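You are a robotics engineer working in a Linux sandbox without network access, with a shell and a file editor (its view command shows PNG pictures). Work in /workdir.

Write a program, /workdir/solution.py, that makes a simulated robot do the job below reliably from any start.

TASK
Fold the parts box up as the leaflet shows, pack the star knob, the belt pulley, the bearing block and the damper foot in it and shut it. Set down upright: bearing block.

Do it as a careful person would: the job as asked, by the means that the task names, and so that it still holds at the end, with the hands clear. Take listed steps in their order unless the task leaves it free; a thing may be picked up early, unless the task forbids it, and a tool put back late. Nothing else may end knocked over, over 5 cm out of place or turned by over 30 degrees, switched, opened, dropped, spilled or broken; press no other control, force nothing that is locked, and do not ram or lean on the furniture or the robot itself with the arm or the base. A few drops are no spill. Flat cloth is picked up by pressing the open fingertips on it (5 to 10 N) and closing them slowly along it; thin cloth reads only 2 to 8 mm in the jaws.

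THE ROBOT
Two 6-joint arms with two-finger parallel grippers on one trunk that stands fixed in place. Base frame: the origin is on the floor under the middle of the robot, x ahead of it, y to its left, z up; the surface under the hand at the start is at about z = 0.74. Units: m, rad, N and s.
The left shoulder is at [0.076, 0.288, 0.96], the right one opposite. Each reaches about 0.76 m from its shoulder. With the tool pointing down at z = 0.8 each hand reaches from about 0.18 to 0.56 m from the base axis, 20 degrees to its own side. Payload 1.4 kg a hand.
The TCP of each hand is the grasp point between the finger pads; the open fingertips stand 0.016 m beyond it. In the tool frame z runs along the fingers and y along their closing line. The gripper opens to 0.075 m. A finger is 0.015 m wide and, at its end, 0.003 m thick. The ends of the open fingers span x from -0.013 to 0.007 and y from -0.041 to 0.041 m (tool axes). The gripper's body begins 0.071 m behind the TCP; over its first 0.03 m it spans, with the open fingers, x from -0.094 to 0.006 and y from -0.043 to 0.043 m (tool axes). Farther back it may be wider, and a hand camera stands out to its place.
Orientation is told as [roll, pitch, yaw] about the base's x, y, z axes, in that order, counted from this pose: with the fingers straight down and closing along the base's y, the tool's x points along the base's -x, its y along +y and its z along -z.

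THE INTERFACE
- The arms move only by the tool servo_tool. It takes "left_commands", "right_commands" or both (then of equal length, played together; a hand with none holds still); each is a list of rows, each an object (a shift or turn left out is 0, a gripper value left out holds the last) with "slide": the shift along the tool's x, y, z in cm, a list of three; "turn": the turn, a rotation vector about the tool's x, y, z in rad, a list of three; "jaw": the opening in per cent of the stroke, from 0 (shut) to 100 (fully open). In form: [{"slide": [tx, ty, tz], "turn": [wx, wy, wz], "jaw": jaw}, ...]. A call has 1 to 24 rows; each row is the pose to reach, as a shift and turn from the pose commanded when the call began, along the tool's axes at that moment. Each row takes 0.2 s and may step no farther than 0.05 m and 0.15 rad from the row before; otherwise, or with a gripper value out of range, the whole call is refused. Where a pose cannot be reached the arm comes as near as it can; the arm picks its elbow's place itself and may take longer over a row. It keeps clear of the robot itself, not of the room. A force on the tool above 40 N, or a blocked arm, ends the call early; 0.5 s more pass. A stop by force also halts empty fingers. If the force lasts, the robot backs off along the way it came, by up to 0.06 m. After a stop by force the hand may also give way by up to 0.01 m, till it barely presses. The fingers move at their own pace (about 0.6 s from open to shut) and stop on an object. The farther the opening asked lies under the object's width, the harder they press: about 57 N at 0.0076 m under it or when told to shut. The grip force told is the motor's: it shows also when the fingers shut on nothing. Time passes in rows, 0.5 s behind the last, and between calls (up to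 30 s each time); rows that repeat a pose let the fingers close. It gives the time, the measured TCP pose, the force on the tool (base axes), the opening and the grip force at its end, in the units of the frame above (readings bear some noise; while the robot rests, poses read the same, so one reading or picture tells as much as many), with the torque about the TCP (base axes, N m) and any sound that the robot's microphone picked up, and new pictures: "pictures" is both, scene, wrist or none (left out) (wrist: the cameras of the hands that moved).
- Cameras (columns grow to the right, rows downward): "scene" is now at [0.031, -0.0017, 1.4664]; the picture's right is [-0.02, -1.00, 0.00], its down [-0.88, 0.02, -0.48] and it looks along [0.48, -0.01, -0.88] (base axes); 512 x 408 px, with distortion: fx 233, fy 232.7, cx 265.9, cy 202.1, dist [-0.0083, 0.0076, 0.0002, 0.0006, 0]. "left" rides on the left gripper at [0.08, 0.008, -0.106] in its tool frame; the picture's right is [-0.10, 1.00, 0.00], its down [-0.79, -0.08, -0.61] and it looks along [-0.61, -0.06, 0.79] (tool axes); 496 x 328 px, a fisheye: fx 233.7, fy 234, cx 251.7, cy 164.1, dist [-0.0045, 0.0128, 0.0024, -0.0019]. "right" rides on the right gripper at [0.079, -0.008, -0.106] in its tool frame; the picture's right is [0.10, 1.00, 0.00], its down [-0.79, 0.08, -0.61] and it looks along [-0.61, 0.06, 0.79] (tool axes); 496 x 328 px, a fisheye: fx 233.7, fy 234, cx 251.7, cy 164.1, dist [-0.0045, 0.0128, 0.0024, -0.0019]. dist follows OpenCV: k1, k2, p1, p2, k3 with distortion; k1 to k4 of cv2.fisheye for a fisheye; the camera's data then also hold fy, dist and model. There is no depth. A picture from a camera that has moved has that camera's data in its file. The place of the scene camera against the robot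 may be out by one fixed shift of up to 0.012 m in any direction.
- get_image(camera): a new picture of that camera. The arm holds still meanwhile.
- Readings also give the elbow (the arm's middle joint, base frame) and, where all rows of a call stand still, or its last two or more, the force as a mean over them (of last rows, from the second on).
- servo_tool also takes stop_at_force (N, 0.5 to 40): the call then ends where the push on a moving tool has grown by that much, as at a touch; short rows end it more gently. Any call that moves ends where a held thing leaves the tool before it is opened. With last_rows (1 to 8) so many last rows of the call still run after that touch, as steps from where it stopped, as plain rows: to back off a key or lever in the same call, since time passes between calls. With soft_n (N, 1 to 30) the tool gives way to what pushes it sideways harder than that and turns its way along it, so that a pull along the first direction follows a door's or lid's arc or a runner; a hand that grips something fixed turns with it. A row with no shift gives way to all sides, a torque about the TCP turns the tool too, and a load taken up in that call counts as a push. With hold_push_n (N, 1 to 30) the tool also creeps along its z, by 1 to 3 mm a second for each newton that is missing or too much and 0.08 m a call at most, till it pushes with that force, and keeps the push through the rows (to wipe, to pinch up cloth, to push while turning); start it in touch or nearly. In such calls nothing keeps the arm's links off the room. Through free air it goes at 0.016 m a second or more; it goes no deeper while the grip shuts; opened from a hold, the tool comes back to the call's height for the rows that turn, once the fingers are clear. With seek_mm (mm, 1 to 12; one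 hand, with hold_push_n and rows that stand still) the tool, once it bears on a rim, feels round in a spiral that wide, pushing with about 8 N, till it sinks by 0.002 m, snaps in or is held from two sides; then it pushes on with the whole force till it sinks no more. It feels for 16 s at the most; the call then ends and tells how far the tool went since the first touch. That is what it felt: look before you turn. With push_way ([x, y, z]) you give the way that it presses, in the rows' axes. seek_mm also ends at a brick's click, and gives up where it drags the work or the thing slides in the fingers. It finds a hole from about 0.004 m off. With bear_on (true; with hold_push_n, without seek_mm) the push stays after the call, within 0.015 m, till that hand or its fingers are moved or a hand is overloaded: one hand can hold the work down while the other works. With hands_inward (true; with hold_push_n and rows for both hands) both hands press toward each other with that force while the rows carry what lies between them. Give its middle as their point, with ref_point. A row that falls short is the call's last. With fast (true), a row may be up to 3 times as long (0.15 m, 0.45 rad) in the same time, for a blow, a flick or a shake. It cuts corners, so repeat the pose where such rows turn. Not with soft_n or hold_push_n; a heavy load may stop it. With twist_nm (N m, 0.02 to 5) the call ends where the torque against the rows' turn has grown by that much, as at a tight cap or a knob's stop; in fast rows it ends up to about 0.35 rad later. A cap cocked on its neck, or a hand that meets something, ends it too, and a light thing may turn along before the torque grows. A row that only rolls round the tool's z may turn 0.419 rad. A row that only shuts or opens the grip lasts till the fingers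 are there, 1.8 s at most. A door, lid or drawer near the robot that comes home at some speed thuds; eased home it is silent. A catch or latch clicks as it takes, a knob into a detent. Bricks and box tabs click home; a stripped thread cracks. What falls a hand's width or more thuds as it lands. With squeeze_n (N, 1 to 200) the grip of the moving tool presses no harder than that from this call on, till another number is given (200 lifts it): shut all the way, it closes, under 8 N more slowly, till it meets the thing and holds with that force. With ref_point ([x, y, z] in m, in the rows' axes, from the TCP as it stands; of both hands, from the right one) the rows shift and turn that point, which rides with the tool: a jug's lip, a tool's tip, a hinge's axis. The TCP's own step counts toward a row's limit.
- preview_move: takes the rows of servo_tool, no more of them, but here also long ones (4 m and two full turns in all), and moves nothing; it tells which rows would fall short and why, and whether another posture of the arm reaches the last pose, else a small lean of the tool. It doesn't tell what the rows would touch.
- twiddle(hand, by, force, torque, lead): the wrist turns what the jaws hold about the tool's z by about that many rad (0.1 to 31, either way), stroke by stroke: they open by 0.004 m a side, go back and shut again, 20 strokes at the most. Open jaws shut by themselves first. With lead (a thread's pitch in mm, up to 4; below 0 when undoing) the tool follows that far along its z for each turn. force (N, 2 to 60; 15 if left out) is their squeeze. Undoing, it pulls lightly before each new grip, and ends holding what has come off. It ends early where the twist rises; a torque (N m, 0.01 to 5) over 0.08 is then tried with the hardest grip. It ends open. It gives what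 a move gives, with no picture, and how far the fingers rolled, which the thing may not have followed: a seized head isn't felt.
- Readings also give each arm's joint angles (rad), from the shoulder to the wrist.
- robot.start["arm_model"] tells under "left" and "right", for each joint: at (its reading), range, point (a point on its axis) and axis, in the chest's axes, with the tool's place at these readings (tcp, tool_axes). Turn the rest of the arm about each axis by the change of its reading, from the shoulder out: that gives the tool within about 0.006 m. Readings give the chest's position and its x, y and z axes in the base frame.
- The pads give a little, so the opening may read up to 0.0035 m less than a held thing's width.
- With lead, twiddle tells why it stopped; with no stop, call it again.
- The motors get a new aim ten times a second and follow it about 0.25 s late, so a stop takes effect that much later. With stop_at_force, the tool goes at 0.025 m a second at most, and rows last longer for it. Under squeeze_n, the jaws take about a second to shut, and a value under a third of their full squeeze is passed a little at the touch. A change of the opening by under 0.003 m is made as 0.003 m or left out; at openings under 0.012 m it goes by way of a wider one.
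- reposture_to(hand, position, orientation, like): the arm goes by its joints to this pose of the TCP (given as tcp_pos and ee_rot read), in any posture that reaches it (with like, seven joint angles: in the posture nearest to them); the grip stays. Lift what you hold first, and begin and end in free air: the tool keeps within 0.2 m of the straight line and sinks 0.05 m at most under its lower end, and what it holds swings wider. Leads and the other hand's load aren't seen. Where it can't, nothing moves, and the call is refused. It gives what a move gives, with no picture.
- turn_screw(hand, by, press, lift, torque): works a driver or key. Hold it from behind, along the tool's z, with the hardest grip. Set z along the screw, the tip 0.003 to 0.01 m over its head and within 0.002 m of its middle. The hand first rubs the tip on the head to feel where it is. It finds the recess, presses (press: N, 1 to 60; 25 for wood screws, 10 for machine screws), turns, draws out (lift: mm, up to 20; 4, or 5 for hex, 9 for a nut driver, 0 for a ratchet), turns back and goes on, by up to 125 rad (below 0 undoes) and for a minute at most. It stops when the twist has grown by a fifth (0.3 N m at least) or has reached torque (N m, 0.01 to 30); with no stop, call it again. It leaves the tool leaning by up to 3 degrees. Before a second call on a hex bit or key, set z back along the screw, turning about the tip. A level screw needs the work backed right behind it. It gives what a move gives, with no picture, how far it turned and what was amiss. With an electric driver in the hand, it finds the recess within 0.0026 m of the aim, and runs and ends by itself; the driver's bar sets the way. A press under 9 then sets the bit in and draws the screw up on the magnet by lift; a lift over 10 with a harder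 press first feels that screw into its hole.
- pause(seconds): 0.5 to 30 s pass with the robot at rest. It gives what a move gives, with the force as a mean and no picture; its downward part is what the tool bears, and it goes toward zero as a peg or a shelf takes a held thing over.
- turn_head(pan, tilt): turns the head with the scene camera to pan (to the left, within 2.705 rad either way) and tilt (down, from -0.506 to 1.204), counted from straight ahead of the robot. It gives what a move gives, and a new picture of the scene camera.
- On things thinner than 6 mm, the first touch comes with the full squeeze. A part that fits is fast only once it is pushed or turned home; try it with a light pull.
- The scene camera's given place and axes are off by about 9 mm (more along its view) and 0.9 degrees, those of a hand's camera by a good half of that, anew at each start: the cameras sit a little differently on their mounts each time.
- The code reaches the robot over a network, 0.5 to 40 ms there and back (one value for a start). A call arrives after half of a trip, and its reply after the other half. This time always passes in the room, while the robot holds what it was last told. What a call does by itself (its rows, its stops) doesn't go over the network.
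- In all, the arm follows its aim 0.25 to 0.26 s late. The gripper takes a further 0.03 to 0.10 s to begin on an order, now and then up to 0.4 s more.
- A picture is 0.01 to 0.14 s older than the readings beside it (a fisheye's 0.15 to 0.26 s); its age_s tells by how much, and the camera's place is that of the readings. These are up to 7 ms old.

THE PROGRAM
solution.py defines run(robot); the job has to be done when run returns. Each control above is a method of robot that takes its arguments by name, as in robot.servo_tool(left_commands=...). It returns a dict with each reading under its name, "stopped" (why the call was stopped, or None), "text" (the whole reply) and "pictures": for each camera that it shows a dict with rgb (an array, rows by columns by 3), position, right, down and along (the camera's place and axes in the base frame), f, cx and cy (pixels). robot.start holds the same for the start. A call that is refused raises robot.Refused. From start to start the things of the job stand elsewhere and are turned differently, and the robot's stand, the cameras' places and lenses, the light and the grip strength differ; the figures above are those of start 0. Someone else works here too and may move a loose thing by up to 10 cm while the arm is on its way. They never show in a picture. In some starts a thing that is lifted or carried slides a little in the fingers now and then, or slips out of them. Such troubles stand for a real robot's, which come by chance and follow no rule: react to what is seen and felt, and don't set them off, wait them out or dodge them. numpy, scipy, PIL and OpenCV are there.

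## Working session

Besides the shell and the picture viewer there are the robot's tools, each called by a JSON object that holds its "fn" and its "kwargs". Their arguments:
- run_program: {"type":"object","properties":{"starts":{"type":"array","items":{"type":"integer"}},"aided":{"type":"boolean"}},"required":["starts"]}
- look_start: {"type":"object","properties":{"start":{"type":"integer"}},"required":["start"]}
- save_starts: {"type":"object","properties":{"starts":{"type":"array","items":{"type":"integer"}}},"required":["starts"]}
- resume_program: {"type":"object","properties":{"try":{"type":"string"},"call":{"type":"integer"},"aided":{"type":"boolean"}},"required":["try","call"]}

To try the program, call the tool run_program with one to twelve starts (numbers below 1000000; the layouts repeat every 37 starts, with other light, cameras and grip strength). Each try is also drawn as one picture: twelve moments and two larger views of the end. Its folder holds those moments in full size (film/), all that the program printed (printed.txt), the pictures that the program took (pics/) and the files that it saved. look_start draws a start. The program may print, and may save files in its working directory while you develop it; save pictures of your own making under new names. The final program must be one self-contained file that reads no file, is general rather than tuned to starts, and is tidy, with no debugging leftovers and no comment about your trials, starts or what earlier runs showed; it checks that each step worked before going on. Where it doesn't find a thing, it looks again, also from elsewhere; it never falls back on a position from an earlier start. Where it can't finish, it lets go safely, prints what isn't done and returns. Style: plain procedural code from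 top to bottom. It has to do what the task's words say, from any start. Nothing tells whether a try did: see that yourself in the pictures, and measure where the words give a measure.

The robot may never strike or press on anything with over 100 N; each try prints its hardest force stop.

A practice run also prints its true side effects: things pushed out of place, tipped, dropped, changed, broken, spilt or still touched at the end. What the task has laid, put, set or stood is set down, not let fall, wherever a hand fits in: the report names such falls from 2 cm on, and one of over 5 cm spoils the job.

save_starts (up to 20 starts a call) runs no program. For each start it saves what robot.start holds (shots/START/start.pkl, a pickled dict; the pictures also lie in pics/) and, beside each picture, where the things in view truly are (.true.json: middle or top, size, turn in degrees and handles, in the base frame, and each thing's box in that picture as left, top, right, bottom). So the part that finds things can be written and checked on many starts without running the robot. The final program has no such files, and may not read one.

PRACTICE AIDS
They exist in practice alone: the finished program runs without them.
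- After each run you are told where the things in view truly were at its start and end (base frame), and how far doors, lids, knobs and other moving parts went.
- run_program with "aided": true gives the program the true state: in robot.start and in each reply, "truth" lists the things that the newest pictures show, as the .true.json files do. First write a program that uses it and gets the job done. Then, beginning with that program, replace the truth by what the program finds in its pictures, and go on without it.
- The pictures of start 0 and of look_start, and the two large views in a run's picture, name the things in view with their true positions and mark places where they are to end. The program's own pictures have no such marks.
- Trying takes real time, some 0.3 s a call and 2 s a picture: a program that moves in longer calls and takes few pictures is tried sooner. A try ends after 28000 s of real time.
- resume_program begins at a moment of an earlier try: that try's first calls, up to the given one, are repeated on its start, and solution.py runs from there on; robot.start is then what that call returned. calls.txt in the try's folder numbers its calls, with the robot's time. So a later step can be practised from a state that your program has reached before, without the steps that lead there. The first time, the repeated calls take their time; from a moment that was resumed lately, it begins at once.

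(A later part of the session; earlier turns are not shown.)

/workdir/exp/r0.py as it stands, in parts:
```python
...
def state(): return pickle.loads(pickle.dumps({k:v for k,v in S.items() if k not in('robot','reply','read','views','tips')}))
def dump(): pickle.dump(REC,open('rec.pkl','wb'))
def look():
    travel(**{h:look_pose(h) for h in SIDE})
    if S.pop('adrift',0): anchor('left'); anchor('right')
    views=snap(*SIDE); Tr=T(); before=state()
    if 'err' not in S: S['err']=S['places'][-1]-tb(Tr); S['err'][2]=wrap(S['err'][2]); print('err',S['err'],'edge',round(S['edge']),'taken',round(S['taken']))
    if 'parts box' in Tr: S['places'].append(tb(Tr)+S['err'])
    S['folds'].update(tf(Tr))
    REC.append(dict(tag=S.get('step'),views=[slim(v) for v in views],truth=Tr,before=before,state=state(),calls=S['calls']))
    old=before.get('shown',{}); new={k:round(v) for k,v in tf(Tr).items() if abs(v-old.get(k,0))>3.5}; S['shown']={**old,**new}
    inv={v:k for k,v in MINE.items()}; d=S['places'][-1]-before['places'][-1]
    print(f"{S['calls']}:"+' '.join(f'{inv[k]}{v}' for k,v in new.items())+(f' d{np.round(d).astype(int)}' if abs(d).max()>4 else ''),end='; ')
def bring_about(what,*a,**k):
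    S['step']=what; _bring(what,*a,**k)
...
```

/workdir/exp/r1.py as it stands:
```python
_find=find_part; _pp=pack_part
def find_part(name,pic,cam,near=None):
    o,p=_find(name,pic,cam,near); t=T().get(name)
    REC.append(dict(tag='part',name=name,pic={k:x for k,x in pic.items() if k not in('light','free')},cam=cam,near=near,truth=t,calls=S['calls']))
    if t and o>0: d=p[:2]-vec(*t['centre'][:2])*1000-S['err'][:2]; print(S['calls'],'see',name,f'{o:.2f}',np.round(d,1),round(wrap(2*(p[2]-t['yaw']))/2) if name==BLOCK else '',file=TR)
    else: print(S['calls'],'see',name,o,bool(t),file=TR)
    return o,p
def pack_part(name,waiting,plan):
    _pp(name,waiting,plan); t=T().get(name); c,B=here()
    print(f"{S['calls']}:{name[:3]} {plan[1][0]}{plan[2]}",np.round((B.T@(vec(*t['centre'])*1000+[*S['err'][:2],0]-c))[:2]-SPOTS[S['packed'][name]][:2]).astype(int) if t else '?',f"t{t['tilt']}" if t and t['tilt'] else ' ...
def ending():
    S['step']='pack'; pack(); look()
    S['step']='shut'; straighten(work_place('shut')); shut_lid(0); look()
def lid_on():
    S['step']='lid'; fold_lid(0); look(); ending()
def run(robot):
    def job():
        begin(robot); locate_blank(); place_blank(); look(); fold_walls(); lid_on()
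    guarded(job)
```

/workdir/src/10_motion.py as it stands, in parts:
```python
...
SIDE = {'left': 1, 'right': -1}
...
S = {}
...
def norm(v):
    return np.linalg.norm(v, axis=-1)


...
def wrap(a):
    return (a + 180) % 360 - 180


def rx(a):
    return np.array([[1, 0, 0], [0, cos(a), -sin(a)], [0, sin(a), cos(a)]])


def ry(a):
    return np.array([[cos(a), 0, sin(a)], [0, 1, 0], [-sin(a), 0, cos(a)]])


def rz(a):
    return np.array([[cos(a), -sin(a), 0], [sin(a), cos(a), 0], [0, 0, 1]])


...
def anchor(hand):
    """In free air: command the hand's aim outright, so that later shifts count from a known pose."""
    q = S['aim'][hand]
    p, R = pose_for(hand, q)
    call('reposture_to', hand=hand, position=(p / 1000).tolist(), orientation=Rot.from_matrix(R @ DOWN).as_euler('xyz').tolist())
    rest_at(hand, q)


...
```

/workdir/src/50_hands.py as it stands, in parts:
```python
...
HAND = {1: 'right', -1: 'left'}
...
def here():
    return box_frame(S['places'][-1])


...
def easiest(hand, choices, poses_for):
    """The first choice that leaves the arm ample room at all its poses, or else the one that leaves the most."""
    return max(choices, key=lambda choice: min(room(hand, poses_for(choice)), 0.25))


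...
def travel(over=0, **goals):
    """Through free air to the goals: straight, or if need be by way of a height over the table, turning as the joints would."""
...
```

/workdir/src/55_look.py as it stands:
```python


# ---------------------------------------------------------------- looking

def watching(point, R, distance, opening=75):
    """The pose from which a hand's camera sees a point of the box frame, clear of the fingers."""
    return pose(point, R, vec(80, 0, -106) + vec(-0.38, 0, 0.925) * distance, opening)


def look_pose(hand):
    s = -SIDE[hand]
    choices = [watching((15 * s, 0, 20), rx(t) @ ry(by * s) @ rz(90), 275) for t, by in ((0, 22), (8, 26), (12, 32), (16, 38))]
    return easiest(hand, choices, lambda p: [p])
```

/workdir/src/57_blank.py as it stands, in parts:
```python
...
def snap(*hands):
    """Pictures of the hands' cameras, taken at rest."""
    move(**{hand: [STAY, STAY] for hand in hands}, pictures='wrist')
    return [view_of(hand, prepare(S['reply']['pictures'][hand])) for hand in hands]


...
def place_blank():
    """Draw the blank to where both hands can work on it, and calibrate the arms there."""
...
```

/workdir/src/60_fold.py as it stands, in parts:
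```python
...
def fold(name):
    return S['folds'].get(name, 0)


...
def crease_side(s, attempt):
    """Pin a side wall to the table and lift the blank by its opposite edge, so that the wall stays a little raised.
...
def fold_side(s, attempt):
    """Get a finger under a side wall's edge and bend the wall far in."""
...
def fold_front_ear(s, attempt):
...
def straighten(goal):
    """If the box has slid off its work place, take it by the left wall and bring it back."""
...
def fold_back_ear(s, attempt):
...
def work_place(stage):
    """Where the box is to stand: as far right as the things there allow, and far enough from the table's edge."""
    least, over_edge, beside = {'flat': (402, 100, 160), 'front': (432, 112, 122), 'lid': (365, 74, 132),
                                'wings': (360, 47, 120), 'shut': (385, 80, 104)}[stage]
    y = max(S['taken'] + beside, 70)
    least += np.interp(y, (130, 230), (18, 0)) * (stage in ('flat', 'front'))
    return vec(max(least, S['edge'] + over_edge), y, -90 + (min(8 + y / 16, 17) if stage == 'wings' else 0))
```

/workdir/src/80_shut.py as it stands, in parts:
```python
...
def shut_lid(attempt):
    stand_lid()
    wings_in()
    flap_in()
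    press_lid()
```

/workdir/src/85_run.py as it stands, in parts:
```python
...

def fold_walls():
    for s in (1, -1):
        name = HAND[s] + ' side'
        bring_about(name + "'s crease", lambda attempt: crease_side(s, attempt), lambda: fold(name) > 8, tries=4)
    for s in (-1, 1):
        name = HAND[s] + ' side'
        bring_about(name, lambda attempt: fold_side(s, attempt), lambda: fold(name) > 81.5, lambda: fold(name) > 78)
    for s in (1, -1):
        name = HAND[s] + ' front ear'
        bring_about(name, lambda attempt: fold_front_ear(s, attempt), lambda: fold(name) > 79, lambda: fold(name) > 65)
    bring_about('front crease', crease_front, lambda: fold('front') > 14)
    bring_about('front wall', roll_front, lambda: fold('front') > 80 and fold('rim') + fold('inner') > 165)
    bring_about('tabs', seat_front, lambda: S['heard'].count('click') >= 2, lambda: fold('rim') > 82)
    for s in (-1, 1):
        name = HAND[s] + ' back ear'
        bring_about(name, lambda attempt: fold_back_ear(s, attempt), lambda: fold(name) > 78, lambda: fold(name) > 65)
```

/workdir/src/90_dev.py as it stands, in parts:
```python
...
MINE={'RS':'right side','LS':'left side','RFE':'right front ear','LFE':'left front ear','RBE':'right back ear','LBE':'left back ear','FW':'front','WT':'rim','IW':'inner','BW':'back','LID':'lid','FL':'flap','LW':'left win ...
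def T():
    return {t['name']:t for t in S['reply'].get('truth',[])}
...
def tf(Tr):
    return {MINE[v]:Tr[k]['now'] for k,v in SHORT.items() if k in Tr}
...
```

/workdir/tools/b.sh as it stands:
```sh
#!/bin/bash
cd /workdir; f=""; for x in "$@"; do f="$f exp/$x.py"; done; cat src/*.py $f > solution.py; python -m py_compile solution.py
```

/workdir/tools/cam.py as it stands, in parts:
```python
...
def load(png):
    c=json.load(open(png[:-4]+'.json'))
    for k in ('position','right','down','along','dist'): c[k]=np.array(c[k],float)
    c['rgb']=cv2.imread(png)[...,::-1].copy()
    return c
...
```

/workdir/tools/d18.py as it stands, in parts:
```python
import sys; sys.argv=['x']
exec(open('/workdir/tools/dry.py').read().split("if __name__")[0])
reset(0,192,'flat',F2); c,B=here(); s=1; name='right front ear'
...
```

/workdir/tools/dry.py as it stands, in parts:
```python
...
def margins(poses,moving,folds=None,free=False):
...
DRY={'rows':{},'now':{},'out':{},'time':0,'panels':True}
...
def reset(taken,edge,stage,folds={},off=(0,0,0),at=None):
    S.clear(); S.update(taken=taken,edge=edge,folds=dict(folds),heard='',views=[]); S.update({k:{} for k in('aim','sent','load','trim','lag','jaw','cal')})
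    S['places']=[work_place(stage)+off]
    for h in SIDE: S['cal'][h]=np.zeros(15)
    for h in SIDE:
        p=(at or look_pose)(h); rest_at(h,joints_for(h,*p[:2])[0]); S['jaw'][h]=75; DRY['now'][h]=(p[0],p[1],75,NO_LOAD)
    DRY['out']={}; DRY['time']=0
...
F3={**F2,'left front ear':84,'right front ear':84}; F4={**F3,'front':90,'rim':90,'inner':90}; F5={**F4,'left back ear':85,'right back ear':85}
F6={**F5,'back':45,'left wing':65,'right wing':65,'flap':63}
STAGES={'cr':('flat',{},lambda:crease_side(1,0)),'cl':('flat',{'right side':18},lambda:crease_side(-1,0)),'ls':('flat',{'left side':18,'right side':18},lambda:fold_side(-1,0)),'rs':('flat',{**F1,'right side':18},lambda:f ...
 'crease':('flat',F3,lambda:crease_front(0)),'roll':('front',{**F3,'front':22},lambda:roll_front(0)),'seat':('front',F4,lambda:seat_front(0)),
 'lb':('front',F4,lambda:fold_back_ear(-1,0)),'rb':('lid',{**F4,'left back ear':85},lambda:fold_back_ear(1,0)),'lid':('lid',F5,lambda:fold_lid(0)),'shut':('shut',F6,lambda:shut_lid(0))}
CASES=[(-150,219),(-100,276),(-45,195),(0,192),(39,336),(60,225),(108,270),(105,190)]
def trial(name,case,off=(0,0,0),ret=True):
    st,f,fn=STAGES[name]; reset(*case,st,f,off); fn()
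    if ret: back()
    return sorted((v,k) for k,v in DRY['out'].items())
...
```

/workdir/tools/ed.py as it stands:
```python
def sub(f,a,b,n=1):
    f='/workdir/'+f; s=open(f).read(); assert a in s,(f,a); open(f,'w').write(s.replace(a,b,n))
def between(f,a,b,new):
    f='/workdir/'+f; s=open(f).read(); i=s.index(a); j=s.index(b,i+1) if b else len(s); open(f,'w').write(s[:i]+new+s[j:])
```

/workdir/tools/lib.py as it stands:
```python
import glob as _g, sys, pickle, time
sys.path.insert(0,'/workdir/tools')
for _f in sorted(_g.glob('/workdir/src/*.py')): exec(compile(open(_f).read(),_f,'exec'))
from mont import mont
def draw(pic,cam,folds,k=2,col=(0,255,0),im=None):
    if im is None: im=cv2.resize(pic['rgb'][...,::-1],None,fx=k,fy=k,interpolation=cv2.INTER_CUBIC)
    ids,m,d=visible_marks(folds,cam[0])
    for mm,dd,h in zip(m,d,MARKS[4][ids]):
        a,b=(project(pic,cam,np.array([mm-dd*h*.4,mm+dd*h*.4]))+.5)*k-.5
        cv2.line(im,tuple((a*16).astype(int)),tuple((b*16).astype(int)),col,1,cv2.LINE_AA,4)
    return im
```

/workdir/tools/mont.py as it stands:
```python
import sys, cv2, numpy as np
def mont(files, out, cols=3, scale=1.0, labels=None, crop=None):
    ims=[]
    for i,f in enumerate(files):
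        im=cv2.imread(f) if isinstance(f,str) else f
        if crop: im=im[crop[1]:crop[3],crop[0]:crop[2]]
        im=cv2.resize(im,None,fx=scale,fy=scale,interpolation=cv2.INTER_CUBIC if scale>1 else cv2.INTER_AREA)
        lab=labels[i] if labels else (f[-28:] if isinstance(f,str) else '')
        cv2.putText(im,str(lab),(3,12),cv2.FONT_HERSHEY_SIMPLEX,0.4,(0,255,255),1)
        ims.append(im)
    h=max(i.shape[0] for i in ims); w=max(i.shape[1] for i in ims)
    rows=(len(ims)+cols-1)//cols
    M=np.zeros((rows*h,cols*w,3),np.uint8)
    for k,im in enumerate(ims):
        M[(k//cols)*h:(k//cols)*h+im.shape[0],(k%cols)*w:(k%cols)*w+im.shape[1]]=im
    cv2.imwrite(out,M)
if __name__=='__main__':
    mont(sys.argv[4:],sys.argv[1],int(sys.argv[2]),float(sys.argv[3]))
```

View /workdir/v/a.png

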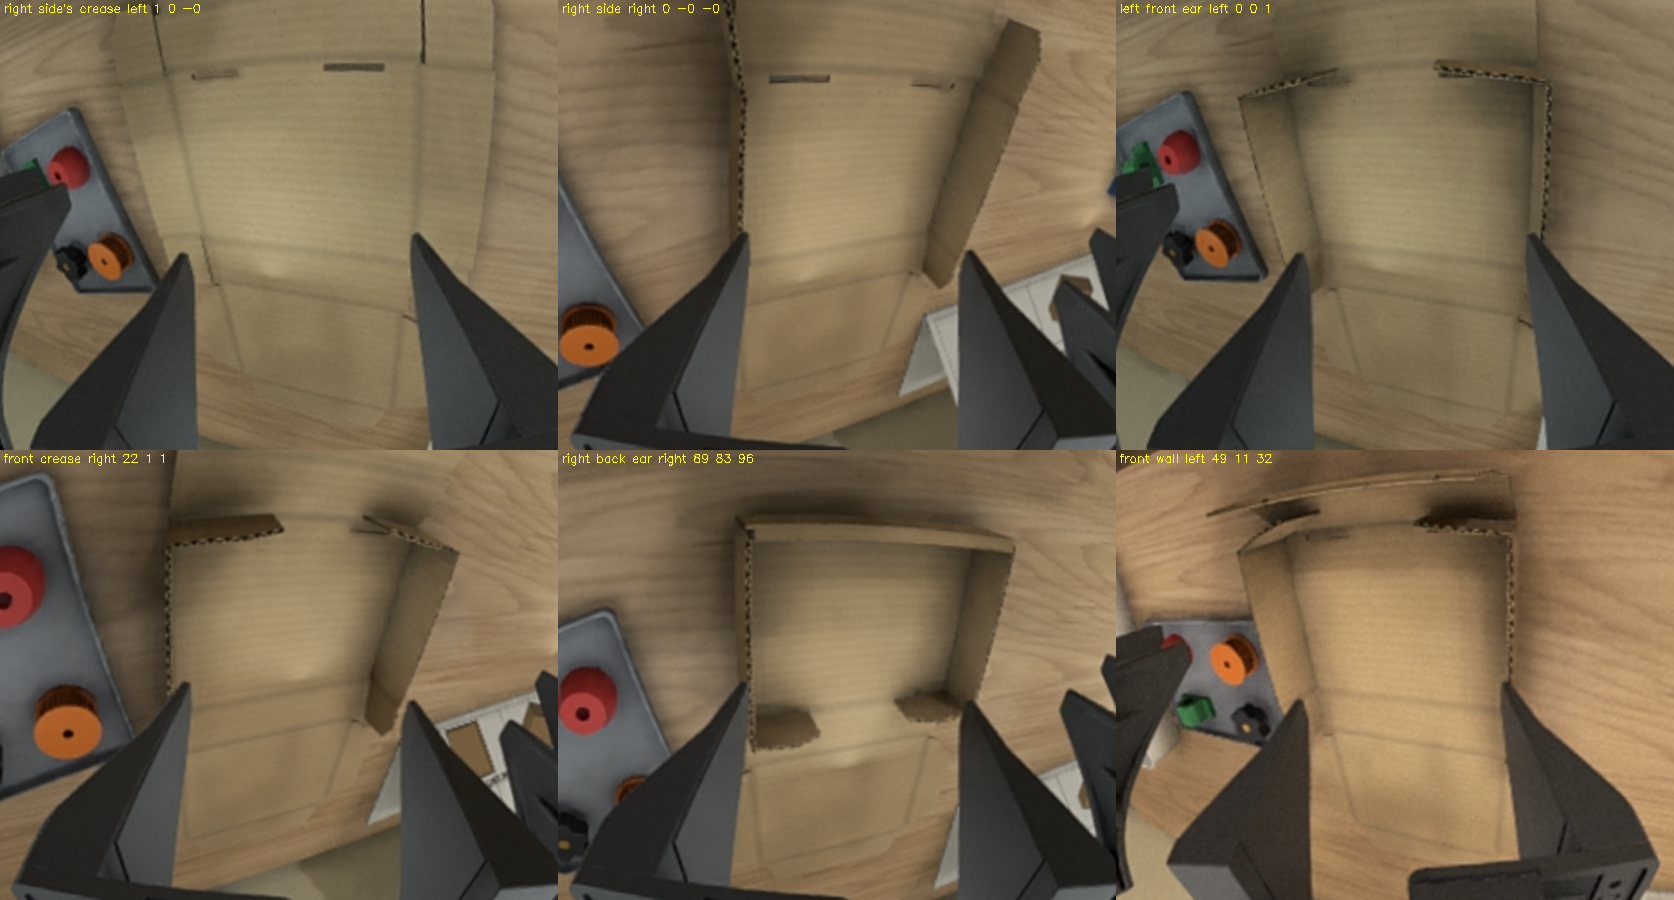

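```bash
cd /workdir; cat > tools/ld.py <<'EOF'
exec(open('/workdir/tools/lib.py').read())
def recs(lo=80,hi=999):
    out=[]
    for f in sorted(_g.glob('/workdir/runs/*/rec.pkl')):
        n=f.split('/')[3]
        if lo<=int(n[:3])<=hi:
            out+=[{**r,'run':n} for r in pickle.load(open(f,'rb')) if 'views' in r and 'before' in r and 'parts box' in r['truth']]
    return out
INV={v:k for k,v in MINE.items()}
EOF
python - <<'EOF'
exec(open('/workdir/tools/ld.py').read())
R=recs(75); print(len(R))
import collections
D=collections.defaultdict(list)
for r in R:
    d=r['state']['places'][-1]-r['before']['places'][-1]; d[2]=wrap(d[2]); D[r['tag']].append([norm(d[:2]),abs(d[2]),r['truth']['parts box']['tilt']])
for k,v in D.items():
    v=np.array(v); print(k,len(v),np.percentile(v[:,0],[50,80,100]),np.percentile(v[:,1],[50,80,100]),v[:,2].max())
for r in R:
    if r['tag'] in('front wall','tabs') and r['state']['folds']['front']<80 and int(r['run'][:3])>=80: print(r['run'],r['calls'],*[f"{INV[k]}{r['state']['folds'][k]:.0f}" for k in('front','rim','inner','left front ear','right front ear','left side','right side')],end=' | ')
EOF
```

```text
300
None 23 [0.  0.  2.2] [0. 0. 0.] 0.0
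left side 25 [1.  1.4 3.6] [0.  0.6 1.1] 0.0
right side 25 [1.  1.4 5.1] [0.  0.  0.6] 0.0
right front ear 28 [ 1.  3. 11.] [0.  0.5 1.7] 0.0
left front ear 31 [ 1.5  2.8 35.9] [0.  0.  7.1] 5.0
front crease 21 [ 2.1  3.  48.4] [0.5 0.7 7.7] 5.0
front wall 54 [ 2.9  9.8 61.1] [ 0.6  1.7 24.7] 3.0
tabs 15 [ 1.4  5.7 14. ] [0.  0.7 2.3] 1.0
left back ear 13 [2.5 3.  4.2] [0.4 0.6 1. ] 0.0
right back ear 7 [1.8 3.5 5.6] [0.2 0.4 0.7] 0.0
lid 7 [  4.3  23.2 110.5] [ 0.9 55.7 69.9] 0.0
right side's crease 23 [1.  1.2 2.8] [0.  0.6 1.1] 0.0
left side's crease 17 [1.  1.3 3.6] [0.  0.6 0.6] 0.0
pack 2 [0. 0. 0.] [0. 0. 0.] 0.0
shut 9 [ 3.2 39.4 86.6] [ 4.  25.8 53.1] 0.0
080_start12 141 FW23 WT1 IW1 LFE86 RFE83 LS86 RS84 | 080_start2 150 FW50 WT25 IW60 LFE84 RFE82 LS82 RS83 | 080_start2 160 FW49 WT25 IW60 LFE84 RFE82 LS85 RS83 | 080_start2 174 FW15 WT26 IW84 LFE84 RFE82 LS85 RS78 | 080_start2 188 FW13 WT21 IW74 LFE84 RFE82 LS85 RS78 | 080_start22 173 FW52 WT27 IW18 LFE86 RFE83 LS82 RS82 | 080_start22 183 FW52 WT27 IW18 LFE86 RFE82 LS84 RS82 | 080_start22 198 FW52 WT27 IW72 LFE86 RFE83 LS84 RS85 | 080_start22 212 FW15 WT27 IW85 LFE84 RFE83 LS84 RS78 | 080_start26 144 FW52 WT30 IW70 LFE83 RFE84 LS85 RS86 | 080_start26 154 FW51 WT30 IW70 LFE83 RFE83 LS85 RS85 | 080_start26 168 FW14 WT30 IW82 LFE82 RFE83 LS81 RS81 | 080_start26 182 FW13 WT23 IW72 LFE82 RFE83 LS81 RS81 | 081_start10 211 FW50 WT22 IW75 LFE85 RFE85 LS88 RS88 | 081_start10 221 FW49 WT22 IW75 LFE87 RFE85 LS90 RS87 | 081_start10 236 FW9 WT30 IW146 LFE70 RFE80 LS77 RS81 | 081_start10 242 FW8 WT31 IW143 LFE70 RFE80 LS74 RS80 | 081_start10 248 FW11 WT32 IW143 LFE71 RFE84 LS74 RS82 | 081_start10 254 FW7 WT32 IW142 LFE70 RFE81 LS73 RS79 | 081_start2 147 FW17 WT1 IW1 LFE81 RFE82 LS87 RS87 | 081_start2 156 FW17 WT1 IW1 LFE81 RFE82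 LS87 RS87 | 081_start2 165 FW17 WT1 IW1 LFE81 RFE82 LS87 RS87 | 081_start22 217 FW51 WT50 IW62 LFE87 RFE86 LS90 RS89 | 081_start22 232 FW11 WT79 IW98 LFE90 RFE83 LS88 RS73 | 081_start22 238 FW10 WT80 IW101 LFE82 RFE82 LS80 RS80 | 081_start22 244 FW8 WT83 IW102 LFE64 RFE81 LS80 RS86 | 081_start22 250 FW10 WT83 IW102 LFE66 RFE81 LS80 RS86 | 081_start26 174 FW51 WT31 IW69 LFE85 RFE85 LS88 RS88 | 081_start26 189 FW10 WT43 IW136 LFE78 RFE80 LS80 RS81 | 081_start26 195 FW10 WT43 IW134 LFE78 RFE82 LS77 RS81 | 081_start26 201 FW11 WT44 IW133 LFE76 RFE85 LS76 RS83 | 081_start26 207 FW9 WT44 IW132 LFE77 RFE82 LS75 RS79 | 082_start16 161 FW52 WT53 IW63 LFE85 RFE87 LS86 RS90 | 082_start16 171 FW51 WT53 IW63 LFE85 RFE87 LS86 RS90 | 082_start16 190 FW10 WT83 IW102 LFE84 RFE82 LS86 RS86 | 082_start16 209 FW11 WT83 IW98 LFE82 RFE82 LS78 RS78 | 082_start2 181 FW52 WT39 IW70 LFE85 RFE84 LS86 RS86 | 082_start2 191 FW52 WT39 IW70 LFE85 RFE84 LS86 RS86 | 082_start2 210 FW12 WT55 IW116 LFE87 RFE84 LS84 RS66 | 082_start2 229 FW13 WT32 IW66 LFE84 RFE84 LS86 RS69 | 082_start26 149 FW50 WT11 IW32 LFE84 RFE72 LS72 RS69 | 082_start26 159 FW49 WT11 IW32 LFE84 RFE72 LS86 RS71 | 082_start26 178 FW16 WT16 IW44 LFE84 RFE56 LS85 RS77 | 082_start26 188 FW16 WT16 IW44 LFE84 RFE57 LS86 RS77 | 082_start26 207 FW13 WT15 IW44 LFE81 RFE74 LS86 RS83 | 082_start32 149 FW50 WT6 IW79 LFE84 RFE84 LS87 RS85 | 082_start32 159 FW50 WT6 IW79 LFE86 RFE84 LS89 RS85 | 082_start32 178 FW14 WT12 IW92 LFE82 RFE83 LS82 RS79 | 082_start32 197 FW13 WT8 IW81 LFE75 RFE83 LS89 RS79 | 
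```

```bash
cd /workdir; cat src/70_pack.py
```

```text
# ---------------------------------------------------------------- the parts
# A part's place is x, y and the direction of its long side. It is seen as the union of a few convex bodies.

def rings(*sizes):
    return np.array([(radius * cos(a), radius * sin(a), z) for radius, z in sizes for a in range(0, 360, 20)])


def prism(*profile):
    return np.array([(x * s, y, z) for x, z in profile for s in (1, -1) for y in (13, -13)], float)


BLOCK, KNOB = 'bearing block', 'star knob'
PARTS = {BLOCK: (27, [prism((25, 0), (25, 7)), prism((14.5, 7), (14.5, 20), (7, 28))]),
         'damper foot': (37, [rings((21, 0), (21, 5), (14.5, 24))]),
         'belt pulley': (44, [rings((22, 0), (22, 22))]),
         KNOB: (42, [])}
FOOT = TABLE + 3.5
SPOTS = np.array([(x, y, 0) for y in (27, -25) for x in (-41, 41)], float)


def tints(pic):
    """The picture's colours, counted from those of the table."""
    red, yellow, light = colours(cv2.GaussianBlur(pic['rgb'].astype(np.float32), (0, 0), 0.7))
    wood = (abs(red - 0.25) < 0.2) & (abs(yellow - 0.42) < 0.28) & (light > 3.6)
    return [c - (np.median(c[wood]) if wood.any() else usual) for c, usual in ((red, 0.2), (yellow, 0.33), (light, 4.9))]


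def find_knob(pic, cam, near):
    """Look for the knob's brass dot inside its dark head. Gives how plainly it shows (0 to 1) and the knob's place."""
    X, Y = np.meshgrid(np.arange(S['edge'], 720, 1.5), np.arange(-400, 450, 1.5))
    uv = project(pic, cam, np.stack([X, Y, 0 * X + FOOT + 24], -1))
    _, yellow, light = [cv2.GaussianBlur(sample(c, uv), (0, 0), 1) for c in tints(pic)]

    def around(layer, radius):
        return np.array([np.roll(layer, (round(radius * cos(a) / 1.5), round(radius * sin(a) / 1.5)), (0, 1)) for a in range(0, 360, 30)])

    head = around(light, 11.5).max(0)
    signs = [(light - head) / 0.2, (yellow - around(yellow, 11.5).mean(0)) / 0.12, (around(light, 32).mean(0) - head) / 0.3, -head / 0.5]
    plain = np.min(signs, 0) * (1 if near is None else np.hypot(X - near[0], Y - near[1]) < 130)
    best = plain.argmax()
    dot = np.maximum(yellow + light - (yellow + light).flat[best] * 0.5 - (around(yellow, 11.5).mean(0) + head).flat[best] * 0.5, 0)
    dot = dot * (np.hypot(X - X.flat[best], Y - Y.flat[best]) < 8) + 1e-12
    return min(plain.flat[best], 1), vec(np.average(X, weights=dot), np.average(Y, weights=dot), 0)


def silhouette(name, pic, cam, place):
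    image = np.zeros(pic['rgb'].shape[:2], np.uint8)
    for body in PARTS[name][1]:
        uv = project(pic, cam, body @ rz(place[2]).T + [*place[:2], FOOT])
        cv2.fillConvexPoly(image, cv2.convexHull(np.round(uv * 16).astype(np.int32)), 1, shift=4)
    return image


def centroid(image):
    m = cv2.moments(image)
    return vec(m['m10'], m['m01']) / max(m['m00'], 1)


def fit_part(name, pic, cam, blob, place):
    """Shift the part until its silhouette is centred on a blob. Gives their overlap (0 to 1) and the place."""
    for _ in range(3):
        uv = project(pic, cam, vec(*place[:2], FOOT + 12) + np.eye(3)[[2, 0, 1]] * [1, 1, 0])
        step = np.linalg.lstsq((uv[1:] - uv[0]).T, centroid(blob) - centroid(silhouette(name, pic, cam, place)), rcond=None)[0]
        place = place + [*np.clip(step, -25, 25), 0]
    own = silhouette(name, pic, cam, place)
    return (own & blob).sum() / (own | blob).sum(), place


def find_part(name, pic, cam, near=None):
    """The blob of the part's colour that is most like it (within 0.13 m of near): their overlap and the part's place."""
    if name == KNOB:
        return find_knob(pic, cam, near)
    red, yellow, _ = tints(pic)
    mask = {BLOCK: red < -0.42, 'damper foot': (red > 0.3) & (yellow < 0.06), 'belt pulley': (red > 0.16) & (yellow > 0.12)}[name]
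    mask = cv2.morphologyEx(mask.astype(np.uint8), cv2.MORPH_OPEN, disc(3))
    labels = np.zeros(mask.shape, np.float32)
    for i, contour in enumerate(cv2.findContours(mask, cv2.RETR_EXTERNAL, cv2.CHAIN_APPROX_NONE)[0]):
        cv2.drawContours(labels, [contour], 0, i + 1, cv2.FILLED)
    top = sample(labels, project(pic, cam, np.stack([MAP_X, MAP_Y, 0 * MAP_X + FOOT + 14], -1)), cv2.INTER_NEAREST).astype(int)
    best = 0, None
    for i in np.nonzero(abs(np.bincount(top.ravel()) * CELL ** 2 - 2700) < 2200)[0]:
        xy, blob = vec(MAP_X[top == i].mean(), MAP_Y[top == i].mean()), (labels == i).astype(np.uint8)
        if S['edge'] < xy[0] < 720 and (near is None or norm(xy - near[:2]) < 130):
            fit = max((fit_part(name, pic, cam, blob, vec(*xy, yaw)) for yaw in range(0, 180 if name == BLOCK else 1, 15)), key=lambda f: f[0])
            if name == BLOCK:
                fit = max((fit_part(name, pic, cam, blob, fit[1] + [0, 0, more]) for more in range(-9, 10, 3)), key=lambda f: f[0])
            best = max(best, fit, key=lambda f: f[0])
    return best


def hand_camera(view):
    position, R = expected_camera(view, S['cal'][view['hand']], (0, 0, 0))
    return position + UP * TABLE, R


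def peek(hand, p):
    """Take a picture from a pose of one hand, with the other out of the way. Gives it and the camera's place."""
    if norm(aim(OTHER[hand])[0] - parked(OTHER[hand])[0]) > 30:
        park(OTHER[hand])
    travel(110, **{hand: p})
    settle(hand)
    view, = snap(hand)
    return view['pic'], hand_camera(view)


def survey_parts():
    """Find the loose parts: with the head camera, and those hidden from it with a hand's."""
    def note(pic, cam):
        for name in PARTS:
            if name not in S['parts']:
                overlap, place = find_part(name, pic, cam)
                if overlap > 0.55:
                    S['parts'][name] = place
        return len(S['parts']) == len(PARTS)

    last, S['parts'] = S['parts'], {name: S['parts'][name] for name in S['packed']}
    park(*SIDE)
    for pan, tilt in (S['gaze'], (-0.25, 1.1)):
        pic = call('turn_head', pan=pan, tilt=tilt)['pictures']['scene']
        position, R = camera_of(pic)
        if note(pic, (position + S['gaze shift'], R)):
            return
    loose = [p for name, p in {**last, **S['parts']}.items() if name not in S['packed']]
    points = [np.mean(loose, 0) - [30, 0, 0]] * bool(loose) + [S['places'][-1]] + [vec(x, S['taken'] - 70) for x in (260, 400, 540)]
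    for point in points:
        choices = [(hand, holding(point, yaw, by, 150, 75)) for by in (0, -12, 15) for yaw in range(0, 360, 30) for hand in SIDE]
        if note(*peek(*max(choices, key=lambda c: min(room(c[0], [c[1]]), 0.4)))):
            return


# ---------------------------------------------------------------- packing
# The hand leans about its closing line only, and as much when it sets a part down as when it took it.

def grid(*axes):
    return np.stack(np.meshgrid(*axes), -1).reshape(-1, 3)


SHELL = np.vstack([grid(np.linspace(-94, 6, 8), np.linspace(-45, 45, 7), [-71]), grid(np.linspace(-94, 6, 6), [-55, 55], [-85, -110, -140]),
                   grid([-94, 6], np.linspace(-45, 45, 5), [-90, -115, -140]), grid([30, 65, 102], [-22, 0, 22], [-95, -115, -135])])
LEANS = (12, 20, 0, 28, 36, -12, -20)
CARRY = 54


def holding(xy, yaw, lean_by, up=0, opening=None):
    """The pose with the finger ends round a part that stands at xy, and above the rim of a tray."""
    R = rz(yaw) @ ry(-lean_by) @ DOWN
    return vec(*xy[:2], FOOT + 18.5 + up) - R @ vec(-1, 0, 11), R, opening, NO_LOAD


def clearance(p, others):
    """How far a hand stays from the box and from parts standing at the other places."""
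    fingers = finger_points(p[2])[::5]
    points, spare = p[0] + np.vstack([fingers, SHELL]) @ p[1].T, np.r_[np.zeros(len(fingers)), np.full(len(SHELL), 12)]
    (c, B), least = here(), points[:, 2] * 0 + 99
    for name, (R, t) in frames(S['folds']).items():
        if name != 'floor':
            outline, a = np.array(PANELS[name][3]), (points - c) @ (B @ R) - t @ R
            least = np.minimum(least, norm(a - np.clip(a, [*outline.min(0), 0], [*outline.max(0), 3])))
    for other in others:
        least = np.minimum(least, np.hypot(np.maximum(norm(points[:, :2] - other[:2]) - 23, 0), np.maximum(points[:, 2] - FOOT - 26, 0)))
    return (least - spare).min()


def best_turns(xy, yaws, opening, others):
    """For each hand and lean, the yaw that leaves most room for the arm and round the hand: {(hand, lean): (worth, yaw)}."""
    best = {}
    for lean_by in LEANS:
        for yaw in yaws:
            low, high = [holding(xy, yaw, lean_by, up, opening) for up in (0, CARRY + 10)]
            rooms = {hand: room(hand, [low, high]) for hand in SIDE}
            if max(rooms.values()) > 0:
                free = clearance(low, others)
                for hand in SIDE:
                    worth = min(100 * rooms[hand], 5 * free, 35) + 0.1 * min(100 * rooms[hand], 60) + 0.2 * min(free, 15) - abs(lean_by - 12) / 8
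                    best[hand, lean_by] = max(best.get((hand, lean_by), (-99, 0)), (worth, yaw))
    return best


def spot_places():
    c, B = here()
    return c + SPOTS @ B.T


def plan_packing(waiting):
    """Give each waiting part a free spot. Gives for each: spot, hand, lean, yaw at the part, yaw at the spot, worth."""
    spots, every = spot_places(), range(0, 360, 15)
    free = [i for i in range(4) if i not in S['packed'].values()]
    puts = {i: best_turns(spots[i], every, 54, spots[list(S['packed'].values())]) for i in free}
    plans = {}
    for name in waiting:
        place, others = S['parts'][name], [p for other, p in S['parts'].items() if other != name]
        takes = best_turns(place, place[2] + vec(0, 180, 90, 270) if name == BLOCK else every, PARTS[name][0] + 20, others)
        for i in free:
            blocked = 100 * any(norm(p[:2] - spots[i][:2]) < 44 for p in others)
            plans[name, i] = max([(i, *key, takes[key][1], puts[i][key][1], min(takes[key][0], puts[i][key][0]) - blocked)
                                  for key in takes if key in puts[i]] or [(i, 'right', 0, 0, 0, -999)], key=lambda plan: plan[-1])
    order = max(permutations(free, len(waiting)), key=lambda order: sorted(plans[pair][-1] for pair in zip(waiting, order)))
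    return {name: plans[name, i] for name, i in zip(waiting, order)}


def take_part(name, waiting, plan):
    """Hover over a part until it is seen where the hand aims, then grip it. Gives the plan that was followed."""
    width = PARTS[name][0]
    for _ in range(5):
        plan = plan or plan_packing(waiting)[name]
        _, hand, lean_by, yaw, _, worth = plan
        if worth < 0:
            raise Trouble('the %s cannot be reached' % name)
        old = S['parts'][name]
        overlap, place = find_part(name, *peek(hand, holding(old, yaw, lean_by, CARRY + 10, width + 20)), old)
        if overlap < 0.4:
            raise Trouble('the %s was not seen' % name)
        S['parts'][name], turned = place, wrap(2 * (place[2] - old[2])) / 2
        if norm(place[:2] - old[:2]) < 7 and abs(turned) < 10 and overlap > 0.7:
            break
        plan = None
    else:
        raise Trouble('the %s was not seen clearly' % name)
    go(hand, holding(place, yaw + turned, lean_by, 25), holding(place, yaw + turned, lean_by, 8), step=15)
    settle(hand)
    go(hand, holding(place, yaw + turned, lean_by))
    jaws(25, **{hand: 0})
    if abs(gap(hand) - width) > 7:
        raise Trouble('the %s is not between the fingers' % name)
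    return plan


def pack_part(name, waiting, plan):
    i, hand, lean_by, _, yaw, _ = take_part(name, waiting, plan)
    goal, held = spot_places()[i], gap(hand)
    S['carrying'] = True
    try:
        go(hand, shifted((*aim(hand), None), (0, 0, CARRY)), step=15)
        travel(**{hand: holding(goal, yaw, lean_by, CARRY)})
        settle(hand)
        go(hand, holding(goal, yaw, lean_by, 10), step=12)
        settle(hand)
        go(hand, holding(goal, yaw, lean_by, -1.5), STAY, step=4)
    finally:
        S['carrying'] = False
    if gap(hand) < held - 12:
        raise Trouble('the %s has slipped from the fingers' % name)
    jaws(25, **{hand: min(gap(hand) + 10, 56)})
    go(hand, holding(goal, yaw, lean_by, CARRY + 10), step=15)
    S['parts'][name], S['packed'][name] = vec(*goal[:2], yaw), i


def pack():
    S['parts'], S['packed'] = {}, {}
    survey_parts()
    for _ in range(10):
        waiting = [name for name in S['parts'] if name not in S['packed']]
        if len(S['packed']) == len(PARTS):
            return
        try:
            if not waiting:
                raise Trouble('a part was not found')
            plans = plan_packing(waiting)
            name = min(waiting, key=lambda name: (plans[name][-1] < 0, plans[name][-1]))
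            pack_part(name, waiting, plans[name])
        except Trouble as trouble:
            print('packing: %s' % trouble)
            let_go()
            survey_parts()
    raise Trouble('not all parts are packed')
```

```bash
cd /workdir; cat > /tmp/e.py <<'EOF'
exec(open('/workdir/tools/ed.py').read())
between('src/55_look.py','def look_pose',None,'''SIGHTS = {'creases': ((25, -10, 5), 44, 270), 'sides': ((15, -5, 20), 22, 285), 'front': ((15, -58, 20), 22, 285),
          'body': ((15, 15, 20), 22, 305), 'lid': ((15, 130, 80), 22, 255)}


def look_pose(hand, sight=None):
    (x, y, z), out, distance = SIGHTS[sight or S['sight']]
    s, leans = -SIDE[hand], ((0, 0), (-6, 0), (8, 4), (12, 10), (16, 16), (24, 10), (8, -8), (16, -16))
    return easiest(hand, [watching((x * s, y, z), rx(t) @ ry((out + more) * s) @ rz(90), distance) for t, more in leans], lambda p: [p])
''')
between('src/85_run.py','def fold_walls',None,'''def fold_walls():
    S['sight'] = 'creases'
    look()
    for s in (1, -1):
        name = HAND[s] + ' side'
        bring_about(name + "'s crease", lambda attempt: crease_side(s, attempt), lambda: fold(name) > 8, tries=4)
    S['sight'] = 'sides'
    for s in (-1, 1):
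        name = HAND[s] + ' side'
        bring_about(name, lambda attempt: fold_side(s, attempt), lambda: fold(name) > 81.5, lambda: fold(name) > 78)
    S['sight'] = 'front'
    for s in (1, -1):
        name = HAND[s] + ' front ear'
        bring_about(name, lambda attempt: fold_front_ear(s, attempt), lambda: fold(name) > 79, lambda: fold(name) > 65)
    bring_about('front crease', crease_front, lambda: fold('front') > 14)
    bring_about('front wall', roll_front, lambda: fold('front') > 80 and fold('rim') + fold('inner') > 165)
    bring_about('tabs', seat_front, lambda: S['heard'].count('click') >= 2, lambda: fold('rim') > 82)
    S['sight'] = 'body'
    for s in (-1, 1):
        name = HAND[s] + ' back ear'
        bring_about(name, lambda attempt: fold_back_ear(s, attempt), lambda: fold(name) > 78, lambda: fold(name) > 65)
''')
sub('exp/r0.py','''def look():
    travel(**{h:look_pose(h) for h in SIDE})
    if S.pop('adrift',0): anchor('left'); anchor('right')
    views=snap(*SIDE); Tr=T(); before=state()
''','''def look():
    views=[]; S.setdefault('sight','body')
    for sight in ['lid']*(20<fold('back')<70)+[S['sight']]:
        travel(**{h:look_pose(h,sight) for h in SIDE})
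        if S.pop('adrift',0): anchor('left'); anchor('right')
        views+=snap(*SIDE)
        if sight=='lid': S['folds'].update(tf(T()))
    Tr=T(); before=state()
''')
sub('exp/r0.py',"S['step']='shut'; straighten(work_place('shut')); shut_lid(0); look()","xx") if 0 else 0
sub('exp/r1.py',"place_blank(); look(); fold_walls()","place_blank(); fold_walls()")
sub('exp/r1.py',"shut_lid(0); look()","S['sight']='front'; shut_lid(0); look()")
sub('tools/dry.py',"S.clear(); S.update(taken","S.clear(); S.update(sight=DRY.get('sight','sides'),taken")
sub('tools/dry.py',"    st,f,fn=STAGES[name]; reset","    DRY['sight']={'cr':'creases','cl':'creases','ls':'sides','rs':'sides','lb':'body','rb':'body','lid':'body'}.get(name,'front')\n    st,f,fn=STAGES[name]; reset")
EOF
python /tmp/e.py; cat > /tmp/t.py <<'EOF'
import sys; sys.argv=['x']
exec(open('/workdir/tools/dry.py').read().split("if __name__")[0])
for sight,st,f in (('creases','flat',{}),('sides','flat',F2),('front','flat',F3),('front','front',F3),('front','shut',{**F6,'back':90,'lid':90}),('body','lid',F5),('body','wings',F6),('lid','wings',F6),('lid','shut',F6)):
    o=[]
    for c in CASES:
        DRY['sight']=sight; reset(*c,st,f); m=margins(DRY['now'],['left','right'],f,True); k=min(m,key=m.get)
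        t=[np.degrees(np.arcsin((here()[1].T@DRY['now'][h][1])[1,2])) for h in SIDE]
        o.append(f'{k}:{m[k]:.0f}({t[0]:.0f},{t[1]:.0f})')
    print(sight,st,*o)
EOF
python /tmp/t.py
```

```text
creases flat rtray:60(0,-0) rtray:50(0,-0) rtray:50(0,-0) lq4:46(0,-0) lq4:28(0,-0) lq4:27(0,-0) lq4:24(14,-0) lq4:19(5,-0)
sides flat arms:41(-0,0) arms:41(-0,0) arms:41(-0,0) rreach:21(-0,0) lq4:36(-0,7) lq4:38(-0,7) lq4:30(-0,10) lq4:31(-0,10)
front flat arms:41(-0,0) arms:41(-0,0) arms:41(-0,0) arms:41(-0,0) lq4:44(-0,7) rreach:24(-0,0) lq4:36(-0,7) lq4:36(-0,7)
front front arms:41(-0,0) arms:41(-0,0) arms:41(-0,0) arms:41(-0,0) rreach:34(-0,0) rreach:26(-0,0) lq4:40(-0,7) lq4:40(-0,7)
front shut arms:41(-0,0) arms:41(-0,0) arms:41(-0,0) arms:41(-0,0) arms:41(-0,0) arms:41(-0,0) arms:41(-0,0) arms:41(-0,0)
body lid arms:55(-0,0) arms:55(-0,0) lq4:53(-0,0) lq4:47(-0,0) lq4:34(-0,7) rreach:24(-0,0) lq4:30(-0,7) lq4:30(-0,7)
body wings rq4:44(0,-0) rq4:44(0,-0) rq4:43(-0,0) rreach:31(-0,0) rreach:48(0,7) rreach:53(0,7) rreach:23(0,7) rreach:25(0,7)
lid wings lq4:35(0,13) lq4:35(0,13) lq4:35(-0,13) lq4:35(-0,20) rreach:9(0,20) rreach:15(0,20) rreach:-13(0,20) rreach:-12(0,20)
lid shut lreach:40(7,10) lreach:40(7,10) lreach:40(7,10) rreach:31(7,10) rreach:25(10,13) lq4:31(7,13) lq4:22(7,20) rreach:19(7,13)
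```

```bash
cd /workdir; sed -i 's/(24, 10), (8, -8), (16, -16))/(24, 10), (30, 18), (8, -8), (16, -16))/' src/55_look.py; python /tmp/t.py | tail -2; python tools/dry.py cr cl ls rs re le crease roll seat lb rb lid shut; tools/b.sh r0 r1
```

```text
lid wings lq4:35(0,13) lq4:35(0,13) lq4:35(-0,13) lq4:35(-0,20) lq4:26(0,23) lq4:29(0,23) lq4:21(0,23) lq4:21(0,23)
lid shut lreach:40(7,10) lreach:40(7,10) lreach:40(7,10) rreach:31(7,10) rreach:25(10,13) lq4:31(7,13) lq4:22(7,20) rreach:19(7,13)
cr 22s 
cl 21s rtray@45 -100:4 -45:-5 0:-5 39:-5 60:-5 108:-2 105:-2
ls 22s 
rs 22s rtray@69 -100:6 -45:-1 0:-1 39:-1 60:-1 108:-2 105:-2
re 28s rplate@81 60:4 108:2 105:2 | rreach@81 108:9
le 28s lplate@81 60:4 108:2 105:2 | rreach@0 108:-1 | lq6@83 108:3 105:5 | rreach@104 105:1
crease 30s 
roll 45s arms@195 -150:8 -100:8 -45:8 0:8 39:8 60:8 | rplate@185 108:5 105:5 | rreach@191 108:8 | rtray@191 108:9 105:9
seat 14s 
lb 35s rreach@116 108:9
rb 36s rtray@80 -45:3 0:3 39:3 60:3 108:3 105:3
lid 93s lplate@271 -150:6 -100:6 -45:6 0:6 60:6 108:6 105:6 | lq4@317 0:8 60:4 108:5 105:5
shut 64s rtray@46 -45:-4 0:-10 39:-10 60:-10 108:-10 105:-10 | rreach@52 39:7 108:4 | rreach@53 105:6
```

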